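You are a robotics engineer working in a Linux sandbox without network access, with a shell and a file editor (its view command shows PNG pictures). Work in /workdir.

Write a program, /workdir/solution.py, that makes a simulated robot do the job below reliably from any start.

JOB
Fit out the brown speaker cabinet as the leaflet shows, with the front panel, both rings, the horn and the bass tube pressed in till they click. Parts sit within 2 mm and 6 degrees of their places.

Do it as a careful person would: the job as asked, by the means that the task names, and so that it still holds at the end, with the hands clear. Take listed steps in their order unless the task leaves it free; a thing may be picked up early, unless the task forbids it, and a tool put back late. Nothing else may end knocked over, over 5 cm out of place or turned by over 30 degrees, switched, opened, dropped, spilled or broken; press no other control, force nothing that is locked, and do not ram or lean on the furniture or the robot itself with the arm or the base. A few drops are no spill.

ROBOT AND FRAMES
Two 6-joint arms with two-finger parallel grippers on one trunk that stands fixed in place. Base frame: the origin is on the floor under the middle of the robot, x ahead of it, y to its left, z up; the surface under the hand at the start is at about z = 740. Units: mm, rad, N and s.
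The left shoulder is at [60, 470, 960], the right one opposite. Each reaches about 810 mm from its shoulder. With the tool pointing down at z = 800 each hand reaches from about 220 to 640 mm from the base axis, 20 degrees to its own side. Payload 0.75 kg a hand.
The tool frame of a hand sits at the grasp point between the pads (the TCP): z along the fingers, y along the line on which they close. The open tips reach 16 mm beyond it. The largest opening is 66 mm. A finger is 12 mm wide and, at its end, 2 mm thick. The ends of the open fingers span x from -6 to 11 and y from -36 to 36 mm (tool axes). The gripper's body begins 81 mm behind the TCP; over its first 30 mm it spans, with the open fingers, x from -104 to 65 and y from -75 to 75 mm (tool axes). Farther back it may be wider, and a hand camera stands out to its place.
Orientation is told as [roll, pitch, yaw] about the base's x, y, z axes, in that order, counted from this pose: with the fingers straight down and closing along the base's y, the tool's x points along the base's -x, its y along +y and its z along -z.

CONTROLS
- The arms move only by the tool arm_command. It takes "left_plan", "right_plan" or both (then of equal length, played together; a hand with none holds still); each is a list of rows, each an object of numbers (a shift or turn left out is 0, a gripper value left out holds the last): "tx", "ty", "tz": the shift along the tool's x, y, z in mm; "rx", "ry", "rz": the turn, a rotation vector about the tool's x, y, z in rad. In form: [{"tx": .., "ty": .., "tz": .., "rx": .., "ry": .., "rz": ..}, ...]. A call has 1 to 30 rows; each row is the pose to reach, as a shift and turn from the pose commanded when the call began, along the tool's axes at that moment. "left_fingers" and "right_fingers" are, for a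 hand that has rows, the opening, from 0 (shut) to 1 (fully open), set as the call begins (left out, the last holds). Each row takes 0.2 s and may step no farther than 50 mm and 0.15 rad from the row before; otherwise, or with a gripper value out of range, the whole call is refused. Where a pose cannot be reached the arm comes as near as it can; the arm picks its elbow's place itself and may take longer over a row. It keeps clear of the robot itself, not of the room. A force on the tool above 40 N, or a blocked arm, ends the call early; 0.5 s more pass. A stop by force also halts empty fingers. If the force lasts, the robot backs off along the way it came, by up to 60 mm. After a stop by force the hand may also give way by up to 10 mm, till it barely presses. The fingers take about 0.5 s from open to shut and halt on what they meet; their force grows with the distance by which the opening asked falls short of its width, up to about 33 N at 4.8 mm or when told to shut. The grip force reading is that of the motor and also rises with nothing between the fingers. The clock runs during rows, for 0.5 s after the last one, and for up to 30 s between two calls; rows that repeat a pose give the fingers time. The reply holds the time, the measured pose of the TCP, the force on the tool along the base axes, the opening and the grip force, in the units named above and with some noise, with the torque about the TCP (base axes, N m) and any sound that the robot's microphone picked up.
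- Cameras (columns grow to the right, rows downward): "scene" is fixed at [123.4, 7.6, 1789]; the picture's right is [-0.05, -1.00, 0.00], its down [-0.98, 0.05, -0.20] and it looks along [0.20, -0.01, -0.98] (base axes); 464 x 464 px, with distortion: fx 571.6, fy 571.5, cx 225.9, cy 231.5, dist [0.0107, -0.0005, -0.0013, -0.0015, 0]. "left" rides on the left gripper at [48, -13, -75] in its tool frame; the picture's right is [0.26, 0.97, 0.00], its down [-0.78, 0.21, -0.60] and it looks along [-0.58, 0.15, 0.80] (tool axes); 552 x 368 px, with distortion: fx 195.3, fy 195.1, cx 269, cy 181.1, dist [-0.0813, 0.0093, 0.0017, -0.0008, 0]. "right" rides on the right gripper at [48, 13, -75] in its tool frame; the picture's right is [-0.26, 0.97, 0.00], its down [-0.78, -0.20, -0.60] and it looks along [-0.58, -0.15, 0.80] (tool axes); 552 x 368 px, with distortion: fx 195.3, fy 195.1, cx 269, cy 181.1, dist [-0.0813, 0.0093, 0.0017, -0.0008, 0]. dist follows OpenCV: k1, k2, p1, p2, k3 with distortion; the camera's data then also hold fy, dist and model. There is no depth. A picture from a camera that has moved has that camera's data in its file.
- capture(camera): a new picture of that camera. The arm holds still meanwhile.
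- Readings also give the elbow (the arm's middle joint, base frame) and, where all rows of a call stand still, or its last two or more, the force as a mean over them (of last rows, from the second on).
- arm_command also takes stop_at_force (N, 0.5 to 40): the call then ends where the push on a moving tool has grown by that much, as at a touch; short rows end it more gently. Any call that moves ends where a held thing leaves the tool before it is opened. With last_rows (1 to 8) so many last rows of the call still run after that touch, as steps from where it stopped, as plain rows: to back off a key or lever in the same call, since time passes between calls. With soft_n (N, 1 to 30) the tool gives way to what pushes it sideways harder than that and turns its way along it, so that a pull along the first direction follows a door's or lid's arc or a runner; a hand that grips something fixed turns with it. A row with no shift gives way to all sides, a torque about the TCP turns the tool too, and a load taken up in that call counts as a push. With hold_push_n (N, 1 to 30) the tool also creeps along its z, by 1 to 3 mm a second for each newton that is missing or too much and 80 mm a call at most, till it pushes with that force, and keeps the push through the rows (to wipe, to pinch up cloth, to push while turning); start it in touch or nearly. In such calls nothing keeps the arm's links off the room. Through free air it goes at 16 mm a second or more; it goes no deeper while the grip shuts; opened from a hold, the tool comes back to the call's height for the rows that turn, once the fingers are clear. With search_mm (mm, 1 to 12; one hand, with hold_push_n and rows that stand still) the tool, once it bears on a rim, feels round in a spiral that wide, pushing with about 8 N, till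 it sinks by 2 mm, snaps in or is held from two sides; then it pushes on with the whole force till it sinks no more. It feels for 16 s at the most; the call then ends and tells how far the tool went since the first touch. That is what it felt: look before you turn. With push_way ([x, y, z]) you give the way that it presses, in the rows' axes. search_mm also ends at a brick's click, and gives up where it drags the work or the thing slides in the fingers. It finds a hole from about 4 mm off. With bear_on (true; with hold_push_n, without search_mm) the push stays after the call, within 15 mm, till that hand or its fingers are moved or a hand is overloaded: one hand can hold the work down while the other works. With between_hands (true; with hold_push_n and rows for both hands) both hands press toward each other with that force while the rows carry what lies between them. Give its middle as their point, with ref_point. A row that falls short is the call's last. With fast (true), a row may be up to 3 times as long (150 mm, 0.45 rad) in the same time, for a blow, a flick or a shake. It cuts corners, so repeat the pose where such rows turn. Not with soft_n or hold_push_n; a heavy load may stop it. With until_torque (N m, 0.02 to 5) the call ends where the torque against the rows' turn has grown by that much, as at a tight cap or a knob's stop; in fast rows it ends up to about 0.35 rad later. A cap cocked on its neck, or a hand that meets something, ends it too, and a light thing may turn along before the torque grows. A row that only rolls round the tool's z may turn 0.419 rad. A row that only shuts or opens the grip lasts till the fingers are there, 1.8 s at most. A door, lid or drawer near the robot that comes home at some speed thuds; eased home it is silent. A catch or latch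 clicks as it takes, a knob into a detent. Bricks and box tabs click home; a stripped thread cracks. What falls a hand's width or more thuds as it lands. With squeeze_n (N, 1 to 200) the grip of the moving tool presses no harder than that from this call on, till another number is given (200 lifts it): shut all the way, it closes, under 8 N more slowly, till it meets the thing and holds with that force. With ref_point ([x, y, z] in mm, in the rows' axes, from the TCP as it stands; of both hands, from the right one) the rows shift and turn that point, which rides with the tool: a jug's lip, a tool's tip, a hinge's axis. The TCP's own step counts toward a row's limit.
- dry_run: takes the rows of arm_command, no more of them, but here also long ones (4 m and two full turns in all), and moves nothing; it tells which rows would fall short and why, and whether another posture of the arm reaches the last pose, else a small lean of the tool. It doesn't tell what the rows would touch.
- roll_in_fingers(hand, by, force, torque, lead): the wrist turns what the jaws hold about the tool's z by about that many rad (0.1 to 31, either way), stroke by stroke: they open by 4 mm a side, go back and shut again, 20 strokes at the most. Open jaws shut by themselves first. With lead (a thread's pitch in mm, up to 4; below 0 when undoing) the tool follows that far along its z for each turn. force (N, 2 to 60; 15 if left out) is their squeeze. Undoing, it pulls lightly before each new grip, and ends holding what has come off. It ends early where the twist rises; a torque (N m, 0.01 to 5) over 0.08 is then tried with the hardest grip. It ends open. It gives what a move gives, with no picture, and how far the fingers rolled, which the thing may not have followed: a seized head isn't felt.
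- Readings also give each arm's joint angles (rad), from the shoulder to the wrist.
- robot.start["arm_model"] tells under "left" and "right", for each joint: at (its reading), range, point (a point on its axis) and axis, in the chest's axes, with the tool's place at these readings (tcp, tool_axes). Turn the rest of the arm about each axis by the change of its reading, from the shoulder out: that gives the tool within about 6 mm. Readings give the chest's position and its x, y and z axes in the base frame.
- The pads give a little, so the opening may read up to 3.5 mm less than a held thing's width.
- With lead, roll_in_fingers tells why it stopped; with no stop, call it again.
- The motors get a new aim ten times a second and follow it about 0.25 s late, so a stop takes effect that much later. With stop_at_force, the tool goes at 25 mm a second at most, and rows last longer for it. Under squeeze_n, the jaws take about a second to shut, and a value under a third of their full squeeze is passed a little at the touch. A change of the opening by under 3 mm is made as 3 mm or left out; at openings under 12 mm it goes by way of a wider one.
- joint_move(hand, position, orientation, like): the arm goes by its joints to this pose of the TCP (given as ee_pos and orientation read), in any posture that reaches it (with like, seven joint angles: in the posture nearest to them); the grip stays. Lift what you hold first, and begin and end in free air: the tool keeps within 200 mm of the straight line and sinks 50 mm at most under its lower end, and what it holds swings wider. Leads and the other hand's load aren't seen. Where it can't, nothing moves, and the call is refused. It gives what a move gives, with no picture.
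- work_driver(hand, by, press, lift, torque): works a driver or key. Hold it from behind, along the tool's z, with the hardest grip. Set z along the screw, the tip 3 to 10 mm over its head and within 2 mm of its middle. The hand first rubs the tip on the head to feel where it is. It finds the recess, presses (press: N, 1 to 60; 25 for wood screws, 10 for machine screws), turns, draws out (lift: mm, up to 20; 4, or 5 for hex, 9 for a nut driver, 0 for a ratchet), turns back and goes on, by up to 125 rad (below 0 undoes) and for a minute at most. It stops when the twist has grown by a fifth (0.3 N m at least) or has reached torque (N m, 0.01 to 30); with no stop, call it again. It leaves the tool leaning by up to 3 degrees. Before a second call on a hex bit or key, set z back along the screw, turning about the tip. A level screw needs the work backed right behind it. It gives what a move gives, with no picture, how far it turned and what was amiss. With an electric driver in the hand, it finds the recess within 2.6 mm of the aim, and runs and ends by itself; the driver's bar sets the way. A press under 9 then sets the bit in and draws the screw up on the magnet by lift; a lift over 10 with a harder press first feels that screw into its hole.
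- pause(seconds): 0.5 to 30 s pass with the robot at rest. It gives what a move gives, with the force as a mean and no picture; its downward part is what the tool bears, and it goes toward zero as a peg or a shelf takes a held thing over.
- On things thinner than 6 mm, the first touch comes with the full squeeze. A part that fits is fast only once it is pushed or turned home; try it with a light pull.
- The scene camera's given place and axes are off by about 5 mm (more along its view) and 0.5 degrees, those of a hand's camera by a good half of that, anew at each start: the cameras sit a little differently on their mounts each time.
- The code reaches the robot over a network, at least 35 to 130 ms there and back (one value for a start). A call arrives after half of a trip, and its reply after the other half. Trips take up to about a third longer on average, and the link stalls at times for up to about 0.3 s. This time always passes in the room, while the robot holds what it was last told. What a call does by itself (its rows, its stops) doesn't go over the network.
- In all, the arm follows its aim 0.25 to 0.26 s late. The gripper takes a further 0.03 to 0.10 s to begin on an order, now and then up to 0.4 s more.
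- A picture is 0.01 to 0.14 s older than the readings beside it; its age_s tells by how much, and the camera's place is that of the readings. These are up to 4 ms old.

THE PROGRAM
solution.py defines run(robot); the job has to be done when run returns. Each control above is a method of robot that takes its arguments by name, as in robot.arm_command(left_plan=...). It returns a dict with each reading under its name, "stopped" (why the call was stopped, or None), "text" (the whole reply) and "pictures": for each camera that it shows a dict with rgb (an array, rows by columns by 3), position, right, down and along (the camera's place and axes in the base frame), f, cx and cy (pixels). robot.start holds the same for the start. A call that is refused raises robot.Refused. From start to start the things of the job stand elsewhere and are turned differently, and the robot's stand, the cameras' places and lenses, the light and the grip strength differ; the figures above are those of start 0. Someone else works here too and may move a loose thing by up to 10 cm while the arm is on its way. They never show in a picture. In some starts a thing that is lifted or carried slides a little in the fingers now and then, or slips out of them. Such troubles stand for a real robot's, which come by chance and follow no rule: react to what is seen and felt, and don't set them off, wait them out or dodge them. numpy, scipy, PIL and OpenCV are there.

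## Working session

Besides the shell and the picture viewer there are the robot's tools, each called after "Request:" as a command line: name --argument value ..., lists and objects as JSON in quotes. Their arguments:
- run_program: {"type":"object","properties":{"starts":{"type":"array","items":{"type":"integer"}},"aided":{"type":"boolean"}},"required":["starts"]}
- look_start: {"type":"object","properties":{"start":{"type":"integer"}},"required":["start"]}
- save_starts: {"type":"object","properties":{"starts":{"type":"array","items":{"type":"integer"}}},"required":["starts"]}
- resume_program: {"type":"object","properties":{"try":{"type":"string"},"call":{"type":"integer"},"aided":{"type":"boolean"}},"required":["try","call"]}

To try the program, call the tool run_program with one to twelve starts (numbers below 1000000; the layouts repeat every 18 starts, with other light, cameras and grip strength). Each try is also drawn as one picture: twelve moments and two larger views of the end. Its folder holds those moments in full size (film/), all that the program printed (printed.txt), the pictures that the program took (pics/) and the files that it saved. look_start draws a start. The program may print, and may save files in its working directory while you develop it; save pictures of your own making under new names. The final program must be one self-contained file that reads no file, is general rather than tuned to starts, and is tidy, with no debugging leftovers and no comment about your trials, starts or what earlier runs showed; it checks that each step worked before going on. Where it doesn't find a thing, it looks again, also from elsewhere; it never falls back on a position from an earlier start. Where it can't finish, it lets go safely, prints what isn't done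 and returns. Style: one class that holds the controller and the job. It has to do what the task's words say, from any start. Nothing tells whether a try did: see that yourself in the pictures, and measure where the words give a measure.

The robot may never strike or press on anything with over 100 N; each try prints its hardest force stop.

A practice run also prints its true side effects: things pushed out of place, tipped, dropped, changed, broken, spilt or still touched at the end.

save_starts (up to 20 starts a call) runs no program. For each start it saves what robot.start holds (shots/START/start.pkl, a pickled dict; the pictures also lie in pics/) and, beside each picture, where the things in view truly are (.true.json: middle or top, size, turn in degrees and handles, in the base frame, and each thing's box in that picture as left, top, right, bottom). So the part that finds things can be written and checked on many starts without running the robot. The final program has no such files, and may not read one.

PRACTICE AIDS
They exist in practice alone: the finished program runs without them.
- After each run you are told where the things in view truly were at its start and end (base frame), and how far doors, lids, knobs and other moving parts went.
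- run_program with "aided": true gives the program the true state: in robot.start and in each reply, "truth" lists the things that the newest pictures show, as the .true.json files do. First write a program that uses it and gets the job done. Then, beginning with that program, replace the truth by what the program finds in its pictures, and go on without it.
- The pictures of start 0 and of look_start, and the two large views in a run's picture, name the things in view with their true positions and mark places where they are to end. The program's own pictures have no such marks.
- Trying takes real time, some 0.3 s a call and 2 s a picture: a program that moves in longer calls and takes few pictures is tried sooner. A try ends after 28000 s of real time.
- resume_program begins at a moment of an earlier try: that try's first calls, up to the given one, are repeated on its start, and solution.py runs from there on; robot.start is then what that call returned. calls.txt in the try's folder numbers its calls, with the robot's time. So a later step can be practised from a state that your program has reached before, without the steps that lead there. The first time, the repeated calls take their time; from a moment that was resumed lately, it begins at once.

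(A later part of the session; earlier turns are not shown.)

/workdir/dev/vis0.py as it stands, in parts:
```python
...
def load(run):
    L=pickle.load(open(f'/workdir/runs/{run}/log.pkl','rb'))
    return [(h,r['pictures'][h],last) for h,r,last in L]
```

View /workdir/tmp/a.png

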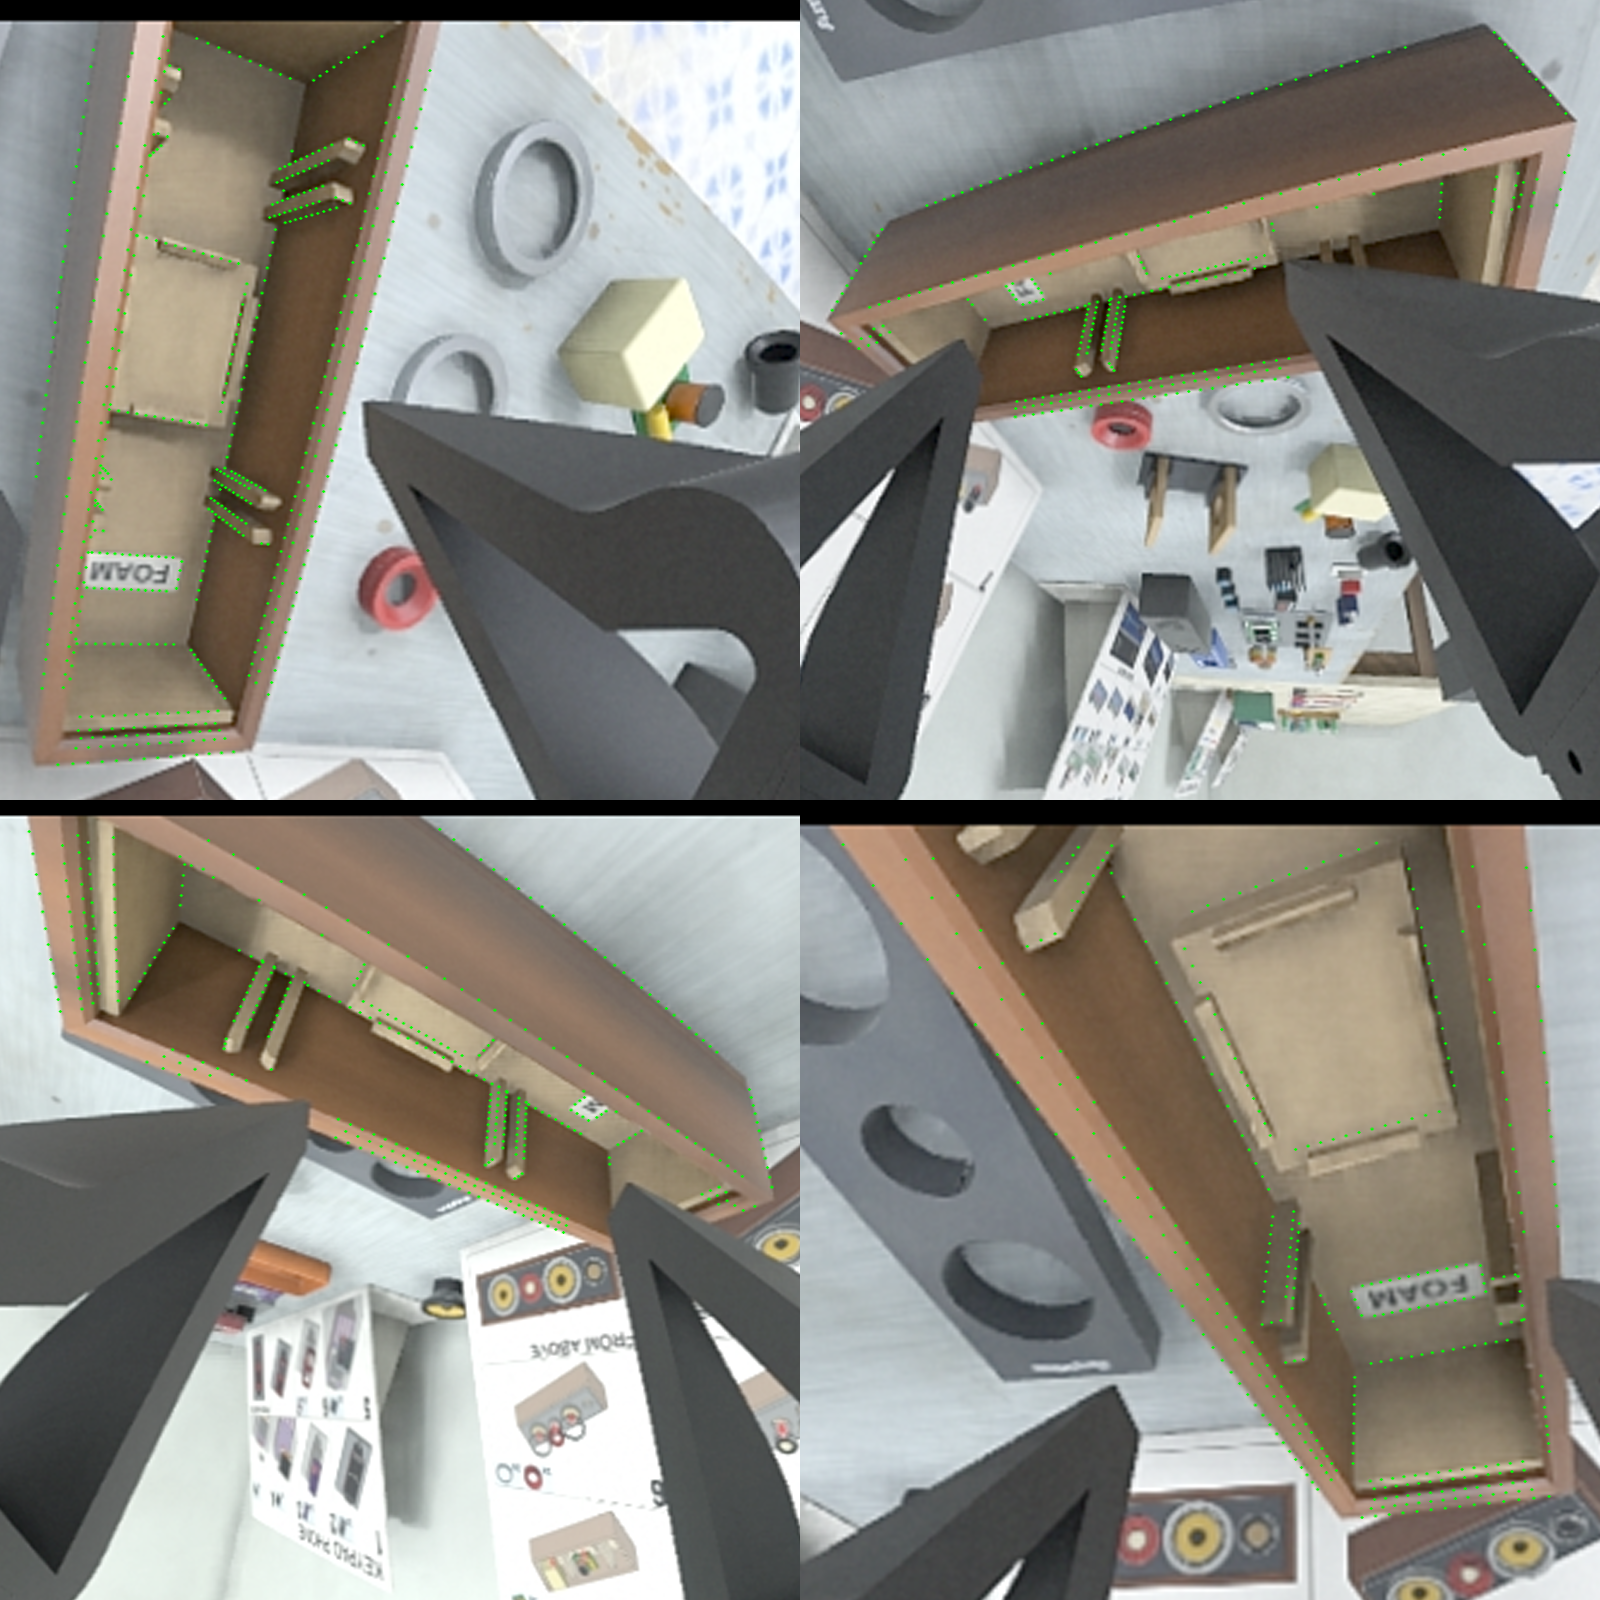

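```bash
cd /workdir; ls; ls dev tmp runs; wc -l dev/*.py; cat dev/lib0.py
```

```text
dev
pics
runs
shots
solution.py
start0
tmp
dev:
__pycache__
fit0.py
lib0.py
pfit.py
sfm.py
vis0.py

runs:
002_start1
003_start0
004_start1
005_start1
006_start10

tmp:
a.png
b.png
c2.py
c3.py
c4.py
cab1.py
cabposes.pkl
cabposes10.pkl
dyn.py
g.py
kin.py
m.py
mont.py
poses10.pkl
s1.py
s2.py
scenes0.png
scenes1.png
sfm10.pkl
   66 dev/fit0.py
   92 dev/lib0.py
   58 dev/pfit.py
   58 dev/sfm.py
   24 dev/vis0.py
  298 total
import time, pickle, numpy as np
from scipy.spatial.transform import Rotation as Rot
np.set_printoptions(precision=3,suppress=True,linewidth=200)
R0=np.diag([-1.,1,-1])
def RR(o): return Rot.from_euler('xyz',o).as_matrix()@R0
def OO(R): return Rot.from_matrix(R@R0).as_euler('xyz')
def rv(v): return Rot.from_rotvec(v).as_matrix()
def unit(v): v=np.asarray(v,float); return v/np.linalg.norm(v)
SH={'left':np.array([60,470,960.]),'right':np.array([60,-470,960.])}
def reach(h,p,R): return np.linalg.norm(np.asarray(p)-200*R[:,2]-SH[h])
class A:
    def __init__(s,robot):
        s.r=robot; s.last=robot.start; s.log=[]
        s.cmd={h:s.meas(h) for h in('left','right')}
        s.cam={}
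        for h in s.cmd:
            c=robot.start['pictures'].get(h)
            if c is None: continue
            p,R=s.meas(h)
            s.cam[h]=(R.T@(c['position']-p),R.T@np.c_[c['right'],c['down'],c['along']])
    def meas(s,h): return np.array(s.last[h+'_ee_pos']),RR(s.last[h+'_orientation'])
    def go(s,h,p,R,step=35,hold=0,**kw):
        if np.shape(R)==(3,): R=RR(R)
        p0,Ra=s.cmd[h]; p=np.array(p,float)
        if reach(h,p,R)>598: print('UNREACH',h,p,reach(h,p,R)); return None
        d=Ra.T@(p-p0); w=Rot.from_matrix(Ra.T@R).as_rotvec()
        n=int(max(1,np.ceil(np.linalg.norm(d)/step),np.ceil(np.linalg.norm(w)/0.12)))
        rows=[dict(zip(('tx','ty','tz','rx','ry','rz'),map(float,np.r_[d,w]*min(1,(k+1)/n)))) for k in range(n+hold)]
        s.last=r=s.r.arm_command(**{h+'_plan':rows},**kw)
        s.cmd[h]=(p,R)
        pm,Rm=s.meas(h)
        extra=[l for l in r['text'].split('\n') if not l.startswith(('left_','right_','chest','clock','left joints','right joints'))]
        print(f"{r['clock']:6.1f}",h,p,'err',pm-p,np.degrees(Rot.from_matrix(Rm@R.T).as_rotvec()),'F',r[h+'_ft_force'],'w',r[h+'_width'],r['stopped'],extra or '')
        if np.linalg.norm(pm-p)>20 or r['stopped']: s.cmd[h]=(pm,Rm); print('  resync')
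        return r
    def cap(s,h):
        r=s.r.capture(camera=h); s.log.append((h,r,dict(s.last))); return r
    def lookpose(s,h,target,cpos):
        """tool pose with the camera at cpos looking at target, as upright as may be"""
        t,C=s.cam[h]; a=unit(np.array(target,float)-cpos); best=None
        R=Rot.align_vectors([a],[C[:,2]])[0].as_matrix()
        for k in np.linspace(-np.pi,np.pi,73):
            Q=rv(a*k)@R; p=cpos-Q@t
            c=Q[2,2]+max(0,reach(h,p,Q)-590)*0.05
            if best is None or c<best[0]: best=(c,p,Q)
        return best[1:]
    def look(s,h,target,cpos):
        p,R=s.lookpose(h,target,np.array(cpos,float))
        if s.go(h,p,R) is not None: s.cap(h)
    def save(s): pickle.dump(s.log,open('log.pkl','wb'))

def rot_about(a,t): return rv(np.asarray(a)*t)
class Kin:
    """spherical wrist; q=(yaw,shoulder,elbow,roll,pitch,spin) as read"""
    def __init__(s,start,h):
        m=start['arm_model'][h]; k=[0,1,3,4,5,6]
        s.q0=np.array(m['at'])[k]; s.P=np.array(m['point'])[k]+[0,0,960]; s.A=np.array(m['axis'])[k]
        s.A/=np.linalg.norm(s.A,axis=1)[:,None]
        s.p0=np.array(m['tcp'])+[0,0,960]; s.R0=Rot.from_matrix(np.array(m['tool_axes']).T).as_matrix()
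    def fk(s,q):
        R=np.eye(3); t=np.zeros(3); ax=[]; pt=[]
        for a,p,d in zip(s.A,s.P,q-s.q0):
            ax.append(R@a); pt.append(R@p+t)
            Q=rv(a*d); t=t+R@(p-Q@p); R=R@Q
        p=R@s.p0+t; ax=np.array(ax); pt=np.array(pt)
        J=np.r_[np.cross(ax,p-pt).T,ax.T]
        return p,R@s.R0,J
    def ik(s,p,R,q):
        q=np.array(q,float)
        for _ in range(30):
            pp,RQ,J=s.fk(q); e=np.r_[p-pp,Rot.from_matrix(R@RQ.T).as_rotvec()]
            d=np.linalg.solve(J,e); q+=d*min(1,0.3/max(1e-9,abs(d).max()))
            if abs(d).max()<1e-7: break
        return q
def qread(r,h): return np.array(r[h+'_joint angles'])[[0,1,3,4,5,6]]

_Z,_Y=np.array([0,0,1.]),np.array([0,1.,0])
def Rz(t): c,s=np.cos(t),np.sin(t); return np.array([[c,-s,0],[s,c,0],[0,0,1.]])
def Ry(t): c,s=np.cos(t),np.sin(t); return np.array([[c,0,s],[0,1,0],[-s,0,c]])
def fk(h,q):
    sg=1 if h=='right' else -1; S=SH[h]
    R1=Rz(q[0]*sg); R2=R1@Ry(q[1]); E=S+R2@[59.55,0,300]; R3=R2@Ry(q[2]); W=E+R3@[0,0,300]
    R4=R3@Rz(q[3]*sg); R5=R4@Ry(q[4]); R=R5@Rz(q[5]*sg); p=W+R@[0,0,199.75]
    ax=np.array([_Z*sg,R1[:,1],R1[:,1],R3[:,2]*sg,R4[:,1],R[:,2]*sg]); pt=np.array([S,S,E,W,W,W])
    return p,R,np.r_[np.cross(ax,p-pt).T,ax.T]
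def ik(h,p,R):
    sg=1 if h=='right' else -1
    w=p-199.75*R[:,2]-SH[h]; L1=np.hypot(300,59.55); o=np.arctan2(59.55,300); d=np.linalg.norm(w)
    b=np.arccos(np.clip((d*d-L1*L1-9e4)/(600*L1),-1,1))
    a=np.arctan2(w[1],w[0]); s=np.arctan2(np.hypot(w[0],w[1]),w[2])-np.arctan2(300*np.sin(b),L1+300*np.cos(b))
    M=(Rz(a)@Ry(s+b)).T@R
    return np.array([a*sg,s-o,b+o,sg*np.arctan2(M[1,2],M[0,2]),np.arccos(M[2,2]),sg*np.arctan2(M[2,1],-M[2,0])])
```

```bash
cd /workdir; cat dev/vis0.py dev/fit0.py dev/pfit.py; cat tmp/c4.py; cat tmp/m.py
```

```text
import cv2, numpy as np, pickle
from lib0 import *
def campose(c): return np.array(c['position'],float),Rot.from_matrix(np.c_[c['right'],c['down'],c['along']]).as_matrix()
def projc(c,P):
    z=np.maximum(P[...,2],1e-3); x=P[...,0]/z; y=P[...,1]/z; k1,k2,p1,p2,k3=c['dist']; r2=np.minimum(x*x+y*y,6); d=1+r2*(k1+r2*(k2+r2*k3))
    return np.stack([c['f']*(x*d+2*p1*x*y+p2*(r2+2*x*x))+c['cx'],c['fy']*(y*d+p1*(r2+2*y*y)+2*p2*x*y)+c['cy']],-1)
def proj(c,P,pose=None):
    p,R=pose or campose(c); return projc(c,(P-p)@R)
def rect(c,o,u,v,ur,vr,sc,pose=None,grid=10,gamma=1):
    U,V=np.meshgrid(np.arange(ur[0],ur[1],1/sc),np.arange(vr[0],vr[1],1/sc))
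    m=proj(c,o+U[...,None]*u+V[...,None]*v,pose).astype(np.float32)
    im=cv2.remap(c['rgb'][:,:,::-1].copy(),m[...,0],m[...,1],cv2.INTER_CUBIC)
    if gamma!=1: im=(255*(im/255.)**gamma).astype(np.uint8)
    if grid:
        ov=im.copy()
        for g in range(int(np.ceil(ur[0]/grid))*grid,int(ur[1]),grid):
            x=int(round((g-ur[0])*sc)); cv2.line(ov,(x,0),(x,im.shape[0]),(0,255,255) if g else (0,0,255),1); cv2.putText(im,str(g),(x+1,10),0,.33,(0,0,255),1); cv2.putText(ov,str(g),(x+1,10),0,.33,(0,0,255),1)
        for g in range(int(np.ceil(vr[0]/grid))*grid,int(vr[1]),grid):
            y=int(round((g-vr[0])*sc)); cv2.line(ov,(0,y),(im.shape[1],y),(0,255,255) if g else (0,0,255),1); cv2.putText(im,str(g),(0,y-1),0,.33,(0,0,255),1); cv2.putText(ov,str(g),(0,y-1),0,.33,(0,0,255),1)
        im=cv2.addWeighted(im,.75,ov,.25,0)
    return im
def load(run):
    L=pickle.load(open(f'/workdir/runs/{run}/log.pkl','rb'))
    return [(h,r['pictures'][h],last) for h,r,last in L]
from vis0 import *
from scipy.spatial import ConvexHull, cKDTree
def T(R=np.eye(3),p=(0,0,0)):
    M=np.eye(4); M[:3,:3]=R; M[:3,3]=p; return M
inv=np.linalg.inv
def ap(M,P): return P@M[:3,:3].T+M[:3,3]
def expm(x): return T(rv(x[3:]),x[:3])
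def logm(M): return np.r_[M[:3,3],Rot.from_matrix(M[:3,:3]).as_rotvec()]
def hull(P):
    e=ConvexHull(P).equations; return e[np.unique(np.round(e,4),axis=0,return_index=True)[1]]
def boxpts(x,y,z): return np.array([[a,b,c] for a in x for b in y for c in z],float)
def box(x,y,z): return hull(boxpts(x,y,z))
def blocked(eye,P,solid,grow):
    a=solid[:,:3]@eye+solid[:,3]-grow; b=(P-eye)@solid[:,:3].T
    with np.errstate(divide='ignore',invalid='ignore'): t=-a/b
    lo=np.where(b<0,t,0).max(1); hi=np.where(b>0,t,1).min(1)
    return np.maximum(lo,0)<np.minimum(hi,1)
def seg(a,b,step=3,trim=1.5):
    a,b=np.array(a,float),np.array(b,float); L=np.linalg.norm(b-a); t=(b-a)/L
    s=np.linspace(trim,L-trim,max(2,int(L/step)))
    return a+s[:,None]*t,np.tile(t,(len(s),1))
def circ(r,z,c=(0,0),n=48):
    a=np.arange(n)*2*np.pi/n
    return np.c_[c[0]+r*np.cos(a),c[1]+r*np.sin(a),np.full(n,z)],np.c_[-np.sin(a),np.cos(a),0*a]
def finger_solids(w):
    out=[]
    for s in(1,-1):
        prof=[(16.5,-3,8,0,2.5),(-45,-21,26,0,26),(-58,-24,37,0,27),(-72,-26,37,0,28)]
        out.append(hull(np.array([[x,s*(w/2+y),z] for z,x0,x1,y0,y1 in prof[:2] for x in(x0,x1) for y in(y0,y1)],float)))
        out.append(hull(np.array([[x,s*(w/2+y),z] for z,x0,x1,y0,y1 in prof[1:] for x in(x0,x1) for y in(y0,y1)],float)))
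    return out
def prep(c):
    if 'img' not in c: c['img']=cv2.GaussianBlur(c['rgb'].astype(np.float32),(0,0),0.6)
    return c['img']
def measure(c,uv,n,R,chan=None,pol=None):
    """offset along n of the best edge"""
    s=np.arange(-R-1,R+1.01,.5); t=np.c_[-n[:,1],n[:,0]]
    img=prep(c) if chan is None else chan
    prof=0
    for k in(-1,0,1):
        m=(uv[:,None]+s[None,:,None]*n[:,None]+k*t[:,None]).astype(np.float32)
        prof=prof+cv2.remap(img,m[...,0],m[...,1],cv2.INTER_CUBIC,borderMode=cv2.BORDER_REPLICATE)/3
    d=prof[:,2:]-prof[:,:-2]; s=s[1:-1]
    g=np.linalg.norm(d,axis=2) if d.ndim==3 else (np.abs(d) if pol is None else np.maximum(d*pol[:,None],0))
    pk=np.zeros_like(g); pk[:,1:-1]=np.where((g[:,1:-1]>=g[:,2:])&(g[:,1:-1]>g[:,:-2]),g[:,1:-1],0)
    i=np.clip((np.sqrt(pk)*np.exp(-.5*(s/R)**2)).argmax(1),1,len(s)-2); k=np.arange(len(i))
    a,b,cc=g[k,i-1],g[k,i],g[k,i+1]
    return s[i]+.25*(a-cc)/np.minimum(a-2*b+cc,-1e-6),pk[k,i]
def pixnorm(c,Pc,Tc):
    uv=projc(c,Pc); t=projc(c,Pc+.2*Tc)-uv; L=np.linalg.norm(t,axis=1,keepdims=True); t/=L+1e-9
    return uv,np.c_[-t[:,1],t[:,0]]
def inview(c,uv,Pc,m=4):
    H,W=c['rgb'].shape[:2]
    return (Pc[:,2]>20)&(uv[:,0]>m)&(uv[:,0]<W-1-m)&(uv[:,1]>m)&(uv[:,1]<H-1-m)
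def jac(c,M,P,n):
    uv=projc(c,ap(M,P)); J=[]
    for k in range(6):
        x=np.zeros(6); x[k]=e=(.05 if k<3 else 5e-4)
        J.append(((projc(c,ap(M@expm(x),P))-uv)*n).sum(1)/e)
    return np.array(J).T
def mount(h,c,last):
    p,R=campose(c); return inv(T(RR(last[h+'_orientation']),last[h+'_ee_pos']))@T(R,p)
def draw(c,uv,sc=2,col=(0,255,0),im=None):
    if im is None: im=cv2.resize((255*(c['rgb'][:,:,::-1]/255.)**.7).astype(np.uint8),None,fx=sc,fy=sc,interpolation=cv2.INTER_CUBIC)
    for u in uv: cv2.circle(im,tuple(np.round(((u+.5)*sc-.5)*16).astype(int)),12,col,-1,cv2.LINE_AA,4)
    return im
from sfm import *
from scipy.optimize import least_squares
def cyl(r0,z0,r1,z1,c=(0,0),n=20):
    return hull(np.vstack([circ(r0,z0,c,n)[0],circ(r1,z1,c,n)[0]]))
def sil(r0,z0,r1,z1,eye,c=(0,0),n=6):
    """the two contour lines of a cone as seen from eye"""
    e=eye[:2]-c; D=np.hypot(*e); re=r0+(r1-r0)*(eye[2]-z0)/(z1-z0); a=np.arccos(np.clip(re/D,-1,1)); out=[]
    for s in(1,-1):
        t=np.arctan2(e[1],e[0])+s*a; u=np.array([np.cos(t),np.sin(t)]); A=np.r_[c+r0*u,z0];B=np.r_[c+r1*u,z1]
        out.append((A+np.linspace(.2,.8,n)[:,None]*(B-A),np.tile(unit(B-A),(n,1))))
    return out
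def sg(a,b,n=8):
    a,b=np.array(a,float),np.array(b,float); return a+np.linspace(.1,.9,n)[:,None]*(b-a),np.tile(unit(b-a),(n,1))
def pfit(views,model,par,fixed=(),poses=None,Rs=(3,2,1.5,1.2),minsep=2.2,gmin=4,occ=(),pw=None,free_pose=False,verbose=True):
    """views: (h,c,last,camera pose in the object's frame); model(par,eye)->({name:[(P,T)..]},solids)"""
    names=[k for k in par if k not in fixed]; par=dict(par); x0=np.array([par[k] for k in names],float)
    def flat(par,eye):
        E,S=model(par,eye); P=[];Tn=[];nm=[];ids=[]
        for k,v in E.items():
            for p,t in v: P.append(p);Tn.append(t);nm+=[k]*len(p);ids+=[len(P)]*len(p)
        return np.vstack(P),np.vstack(Tn),np.array(nm),np.array(ids),S
    def pose(par): return expm(np.array([par.get(k,0) for k in('X','Y','Z','RX','RY','RZ')],float)*[1,1,1,.01745,.01745,.01745])
    for Rr in Rs:
        A=[];b=[];N=[];dots=[]
        for h,c,last,Pw in views:
            M=inv(Pw)@pose(par); eye=inv(M)[:3,3]; P,Tn,nm,ids,S=flat(par,eye); S=S() ; mt=mount(h,c,last)
            Pc=ap(M,P); uv,n=pixnorm(c,Pc,Tn@M[:3,:3].T); ok=inview(c,uv,Pc)
            for s in S: ok&=~blocked(eye,P,s,-.35)
            for s in occ: ok&=~blocked(Pw[:3,3],ap(pose(par),P),s,1.5)
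            for fs in finger_solids(last[h+'_width']): ok&=~blocked(mt[:3,3],ap(mt,Pc),fs,4)
            k=np.where(ok)[0]
            if len(k)<3: dots.append(np.zeros((0,2))); continue
            D=uv[k][:,None]-uv[k][None]; dn=np.abs((D*n[k][None]).sum(2)); near=(np.linalg.norm(D,axis=2)<5)&(dn<minsep)&(ids[k][:,None]!=ids[k][None])&(np.abs(n[k]@n[k].T)>.8)
            k=k[~near.any(1)]
            if len(k)<1: dots.append(np.zeros((0,2))); continue
            d,g=measure(c,uv[k],n[k],Rr); dots.append(uv[k]); d=d[g>gmin]; k=k[g>gmin]; J=[]
            for q in names:
                p2=dict(par); p2[q]+=.02; M2=inv(Pw)@pose(p2)
                J.append(((projc(c,ap(M2,flat(p2,eye)[0][k]))-uv[k])*n[k]).sum(1)/.02)
            A.append(np.array(J).T);b.append(d);N.append(nm[k])
        A=np.vstack(A);b=np.concatenate(b);N=np.concatenate(N);x=np.zeros(len(names)); cur=np.array([par[k] for k in names])
        for it in range(10):
            r=b-A@x; w=1/(1+(r/(Rr*.3))**2)**2; Hh=A.T@(w[:,None]*A)+.05*np.eye(len(x)); x=np.linalg.solve(Hh,A.T@(w*b)+.05*(x0-cur))
        for q,d in zip(names,x): par[q]+=d
    sd=np.sqrt(np.diag(inv(Hh)))*.5
    if verbose:
        print(', '.join(f'{q}={par[q]:.2f}±{s:.2f}' for q,s in zip(names,sd)))
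        print('  '+'; '.join(f'{k} n{(N==k).sum()} m{np.median(np.abs(r[N==k])):.2f}' for k in np.unique(N)))
    return par,dots,pose(par)
def zoom(c,dots,size=520,pad=12):
    lo=dots.min(0)-pad;hi=dots.max(0)+pad;sc=size/max(hi-lo); M=np.array([[sc,0,-lo[0]*sc],[0,sc,-lo[1]*sc]])
    im=cv2.warpAffine((255*(c['rgb'][:,:,::-1]/255.)**.65).astype(np.uint8),M,(size,size),flags=cv2.INTER_CUBIC)
    for u in dots: cv2.circle(im,tuple(np.round((u-lo)*sc*16).astype(int)),14,(0,255,0),-1,cv2.LINE_AA,4)
    return im
def sheet(ims,cols,f='/workdir/tmp/a.png'):
    ims=list(ims)
    while len(ims)%cols: ims.append(np.zeros_like(ims[0]))
    cv2.imwrite(f,np.vstack([np.hstack(ims[i:i+cols]) for i in range(0,len(ims),cols)]))
import sys; sys.path.insert(0,'/workdir/dev')
from pfit import *
L=[x for x in load('006_start10') if x[0]!='scene']
L=L[10:46]+L[57:]
Ps=pickle.load(open('tmp/cabposes10.pkl','rb'))
V=[l+(p,) for l,p in zip(L,Ps)]
def rectg(x0,x1,y0,y1,z,n=(40,14)): return [sg((x0,y,z),(x1,y,z),n[0]) for y in(y0,y1)]+[sg((x,y0,z),(x,y1,z),n[1]) for x in(x0,x1)]
def model(p,eye):
    g=type('P',(),p); E={}
    E['top']=rectg(-g.a,g.a,-g.b,g.b,g.H); E['foot']=rectg(-g.a,g.a,-g.b,g.b,g.z0)
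    E['vert']=[sg((s*g.a,k*g.b,0),(s*g.a,k*g.b,62),12) for s in(1,-1) for k in(1,-1)]
    E['rim']=rectg(-g.a1,g.a1,-g.b1,g.b1,g.H1); E['cham']=rectg(-g.a2,g.a2,-g.b2,g.b2,g.H2)
    E['floor']=rectg(-g.ac,g.ac,-g.b2,g.b2,g.zf)
    E['label']=rectg(g.l0,g.l1,-g.lw,g.lw,g.zl,(4,12))
    E['cleat']=[sg((s*g.ac,-30,g.zc),(s*g.ac,30,g.zc),14) for s in(1,-1)]
    E['cleatb']=[sg((s*g.a2,-30,g.zcb),(s*g.a2,30,g.zcb),14) for s in(1,-1)]
    E['cleatv']=[sg((s*g.ac,k*g.b2,8),(s*g.ac,k*g.b2,52),10) for s in(1,-1) for k in(1,-1)]
    E['plate']=rectg(g.p0,g.p1,-g.pw,g.pw,g.pz,(14,12))
    E['ribo']=[sg((u+s*g.ro,k*g.ry,10),(u+s*g.ro,k*g.ry,48),10) for u in(g.u1,g.u2) for s in(1,-1) for k in(1,-1)]
    E['ribi']=[sg((u+s*g.ri,k*g.ry,10),(u+s*g.ri,k*g.ry,48),10) for u in(g.u1,g.u2) for s in(1,-1) for k in(1,-1)]
    E['ribw']=[sg((u+s*g.ro,k*g.b2,10),(u+s*g.ro,k*g.b2,48),10) for u in(g.u1,g.u2) for s in(1,-1) for k in(1,-1)]
    E['ribt']=[sg((u+s*g.ro,k*24,g.rz),(u+s*g.ro,k*30,g.rz),3) for u in(g.u1,g.u2) for s in(1,-1) for k in(1,-1)]
    def S():
        o=[box((-g.a,g.a),(-g.b,g.b),(0,g.zf))]
        for s in(1,-1):
            o.append(hull(np.array([[x,s*y,z] for x in(-g.a,g.a) for y,z in((g.b,0),(g.b,g.H),(g.b1,g.H),(g.b2,g.H2),(g.b2,0))])))
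            o.append(hull(np.array([[s*x,y,z] for y in(-g.b,g.b) for x,z in((g.a,0),(g.a,g.H),(g.a1,g.H),(g.a2,g.H2),(g.a2,0))])))
            o.append(box((s*g.ac,s*g.a),(-31,31),(0,g.zc)))
            o+=[box((u+k*g.ri,u+k*g.ro),(s*g.ry,s*31),(0,g.rz)) for u in(g.u1,g.u2) for k in(1,-1)]
        return o+[box((g.p0,g.p1),(-g.pw,g.pw),(0,g.pz))]
    return E,S
par=dict(X=0,Y=0,Z=0,RX=0,RY=0,RZ=0,a=116,b=38,H=61.5,z0=0,a1=110,b1=32,H1=61.5,a2=108,b2=30,H2=59.5,ac=103,zf=7.5,l0=64,l1=78,lw=20,zl=8,zc=55,zcb=55,p0=-43,p1=11.5,pw=22.5,pz=9.5,u1=-66,u2=34,ro=7.5,ri=3.5,ry=24.5,rz=52)
par,dots,_=pfit(V,model,par,fixed=('z0',),Rs=(2.5,2,1.5,1.2),minsep=1.8)
sheet([zoom(V[i][1],dots[i],800) for i in(4,13,36,2)],2)
import sys,cv2,numpy as np,glob
# montage: out cols scale files...
out,cols,sc=sys.argv[1],int(sys.argv[2]),float(sys.argv[3])
ims=[]
for f in sys.argv[4:]:
    im=cv2.imread(f)
    if im.shape[1]==552: im=im[::-1,::-1].copy()
    im=cv2.resize(im,None,fx=sc,fy=sc,interpolation=cv2.INTER_CUBIC if sc>1 else cv2.INTER_AREA)
    cv2.putText(im,f.split('/')[-1][:-4],(4,16),0,0.5,(0,255,255),1)
    ims.append(im)
H=max(i.shape[0] for i in ims);W=max(i.shape[1] for i in ims)
ims=[cv2.copyMakeBorder(i,0,H-i.shape[0],0,W-i.shape[1],0) for i in ims]
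while len(ims)%cols: ims.append(np.zeros_like(ims[0]))
cv2.imwrite(out,np.vstack([np.hstack(ims[i:i+cols]) for i in range(0,len(ims),cols)]))
```

View /workdir/start0/pics/000_scene.png

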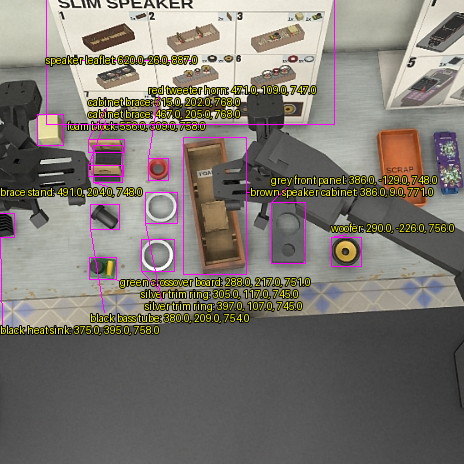

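```bash
cd /workdir; ls shots/0 shots/0/pics; python3 -c "
import json
d=json.load(open('shots/0/pics/000_scene.true.json'))
for t in (d if isinstance(d,list) else d.values()): print(t)
"; ls runs/004_start1/pics | tr '\n' ' '; ls pics
```

```text
shots/0:
pics
start.pkl

shots/0/pics:
000_left.json
000_left.png
000_left.true.json
000_right.json
000_right.png
000_right.true.json
000_scene.json
000_scene.png
000_scene.true.json
0.0
[{'name': 'brown speaker cabinet', 'centre': [386.0, 9.0, 771.0], 'size': [76.0, 232.0, 62.0], 'yaw': -84.0, 'tilt': 0, 'foot_top_z': [740.0, 802.0], 'box': [183, 137, 246, 274]}, {'name': 'green crossover board', 'centre': [288.0, 217.0, 751.0], 'size': [36.0, 46.0, 22.0], 'yaw': -8.0, 'tilt': 0, 'foot_top_z': [740.0, 762.0], 'box': [89, 257, 116, 279]}, {'name': 'foam block', 'centre': [556.0, 309.0, 758.0], 'size': [48.0, 38.0, 36.0], 'yaw': 2.0, 'tilt': 0, 'foot_top_z': [740.0, 776.0], 'box': [37, 114, 63, 145]}, {'name': 'cabinet brace', 'centre': [467.0, 205.0, 768.0], 'size': [59.0, 6.0, 47.0], 'yaw': -94.0, 'tilt': 0, 'foot_top_z': [745.0, 792.0], 'box': [88, 165, 123, 176]}, {'name': 'cabinet brace', 'centre': [515.0, 202.0, 768.0], 'size': [59.0, 6.0, 47.0], 'yaw': -94.0, 'tilt': 0, 'foot_top_z': [745.0, 792.0], 'box': [88, 139, 124, 152]}, {'name': 'woofer', 'centre': [290.0, -226.0, 756.0], 'size': [52.0, 52.0, 31.0], 'yaw': -108.0, 'tilt': 0, 'foot_top_z': [740.0, 771.0], 'box': [331, 237, 361, 266]}, {'name': 'woofer', 'centre': [402.0, -222.0, 756.0], 'size': [52.0, 52.0, 31.0], 'yaw': 99.0, 'tilt': 0, 'foot_top_z': [740.0, 771.0]}, {'name': 'tweeter', 'centre': [311.0, -343.0, 752.0], 'size': [32.0, 32.0, 23.0], 'yaw': -127.0, 'tilt': 0, 'foot_top_z': [740.0, 763.0]}, {'name': 'grey front panel', 'centre': [386.0, -129.0, 748.0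], 'size': [59.0, 215.0, 16.0], 'yaw': -94.0, 'tilt': 0, 'foot_top_z': [740.0, 756.0], 'box': [271, 202, 305, 263]}, {'name': 'silver trim ring', 'centre': [305.0, 117.0, 745.0], 'size': [59.0, 57.0, 10.0], 'yaw': -148.0, 'tilt': 0, 'foot_top_z': [740.0, 750.0], 'box': [141, 239, 174, 271]}, {'name': 'silver trim ring', 'centre': [397.0, 107.0, 745.0], 'size': [59.0, 57.0, 10.0], 'yaw': -86.0, 'tilt': 0, 'foot_top_z': [740.0, 750.0], 'box': [145, 192, 177, 223]}, {'name': 'red tweeter horn', 'centre': [471.0, 109.0, 747.0], 'size': [39.0, 39.0, 14.0], 'yaw': -95.0, 'tilt': 0, 'foot_top_z': [740.0, 754.0], 'box': [148, 158, 168, 180]}, {'name': 'black bass tube', 'centre': [380.0, 209.0, 754.0], 'size': [32.0, 30.0, 44.0], 'yaw': 141.0, 'tilt': 84, 'foot_top_z': [736.0, 771.0], 'box': [90, 204, 119, 229]}, {'name': 'speaker leaflet', 'centre': [620.0, 26.0, 887.0], 'size': [420.0, 126.0, 293.0], 'yaw': -93.0, 'tilt': 0, 'foot_top_z': [740.0, 1033.0], 'box': [46, -8, 334, 124]}, {'name': 'black heat sink', 'centre': [375.0, 395.0, 758.0], 'size': [26.0, 34.0, 36.0], 'yaw': -82.0, 'tilt': 0, 'foot_top_z': [740.0, 776.0], 'box': [-9, 213, 14, 237]}, {'name': 'brace stand', 'centre': [491.0, 204.0, 748.0], 'size': [48.0, 76.0, 16.0], 'yaw': -94.0, 'tilt': 0, 'foot_top_z': [740.0, 756.0], 'box': [93, 145, 122, 182]}]
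000_left.json 000_left.png 000_right.json 000_right.png 000_scene.json 000_scene.png 005_right.json 005_right.png 007_right.json 007_right.png 009_right.json 009_right.png 012_right.json 012_right.png 014_right.json 014_right.png 016_right.json 016_right.png 019_right.json 019_right.png 021_right.json 021_right.png 023_right.json 023_right.png 027_right.json 027_right.png 029_right.json 029_right.png 031_right.json 031_right.png 034_right.json 034_right.png 036_right.json 036_right.png 038_right.json 038_right.png 041_right.json 041_right.png 044_right.json 044_right.png 048_right.json 048_right.png 052_right.json 052_right.png 055_right.json 055_right.png 059_right.json 059_right.png 062_right.json 062_right.png 067_right.json 067_right.png 071_right.json 071_right.png 074_right.json 074_right.png 082_left.json 082_left.png 085_left.json 085_left.png 089_left.json 089_left.png 092_left.json 092_left.png 096_left.json 096_left.png 100_left.json 100_left.png 103_left.json 103_left.png 107_left.json 107_left.png 110_scene.json 110_scene.png 
```

```bash
cd /workdir; P=runs/004_start1/pics; python3 tmp/m.py tmp/a.png 3 1.0 $P/0{34,36,38,41,44,48,52,55,59,62,67,71}_right.png; python3 tmp/m.py tmp/b.png 3 1.0 $P/074_right.png $P/*_left.png
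```

```text
(no output)
```

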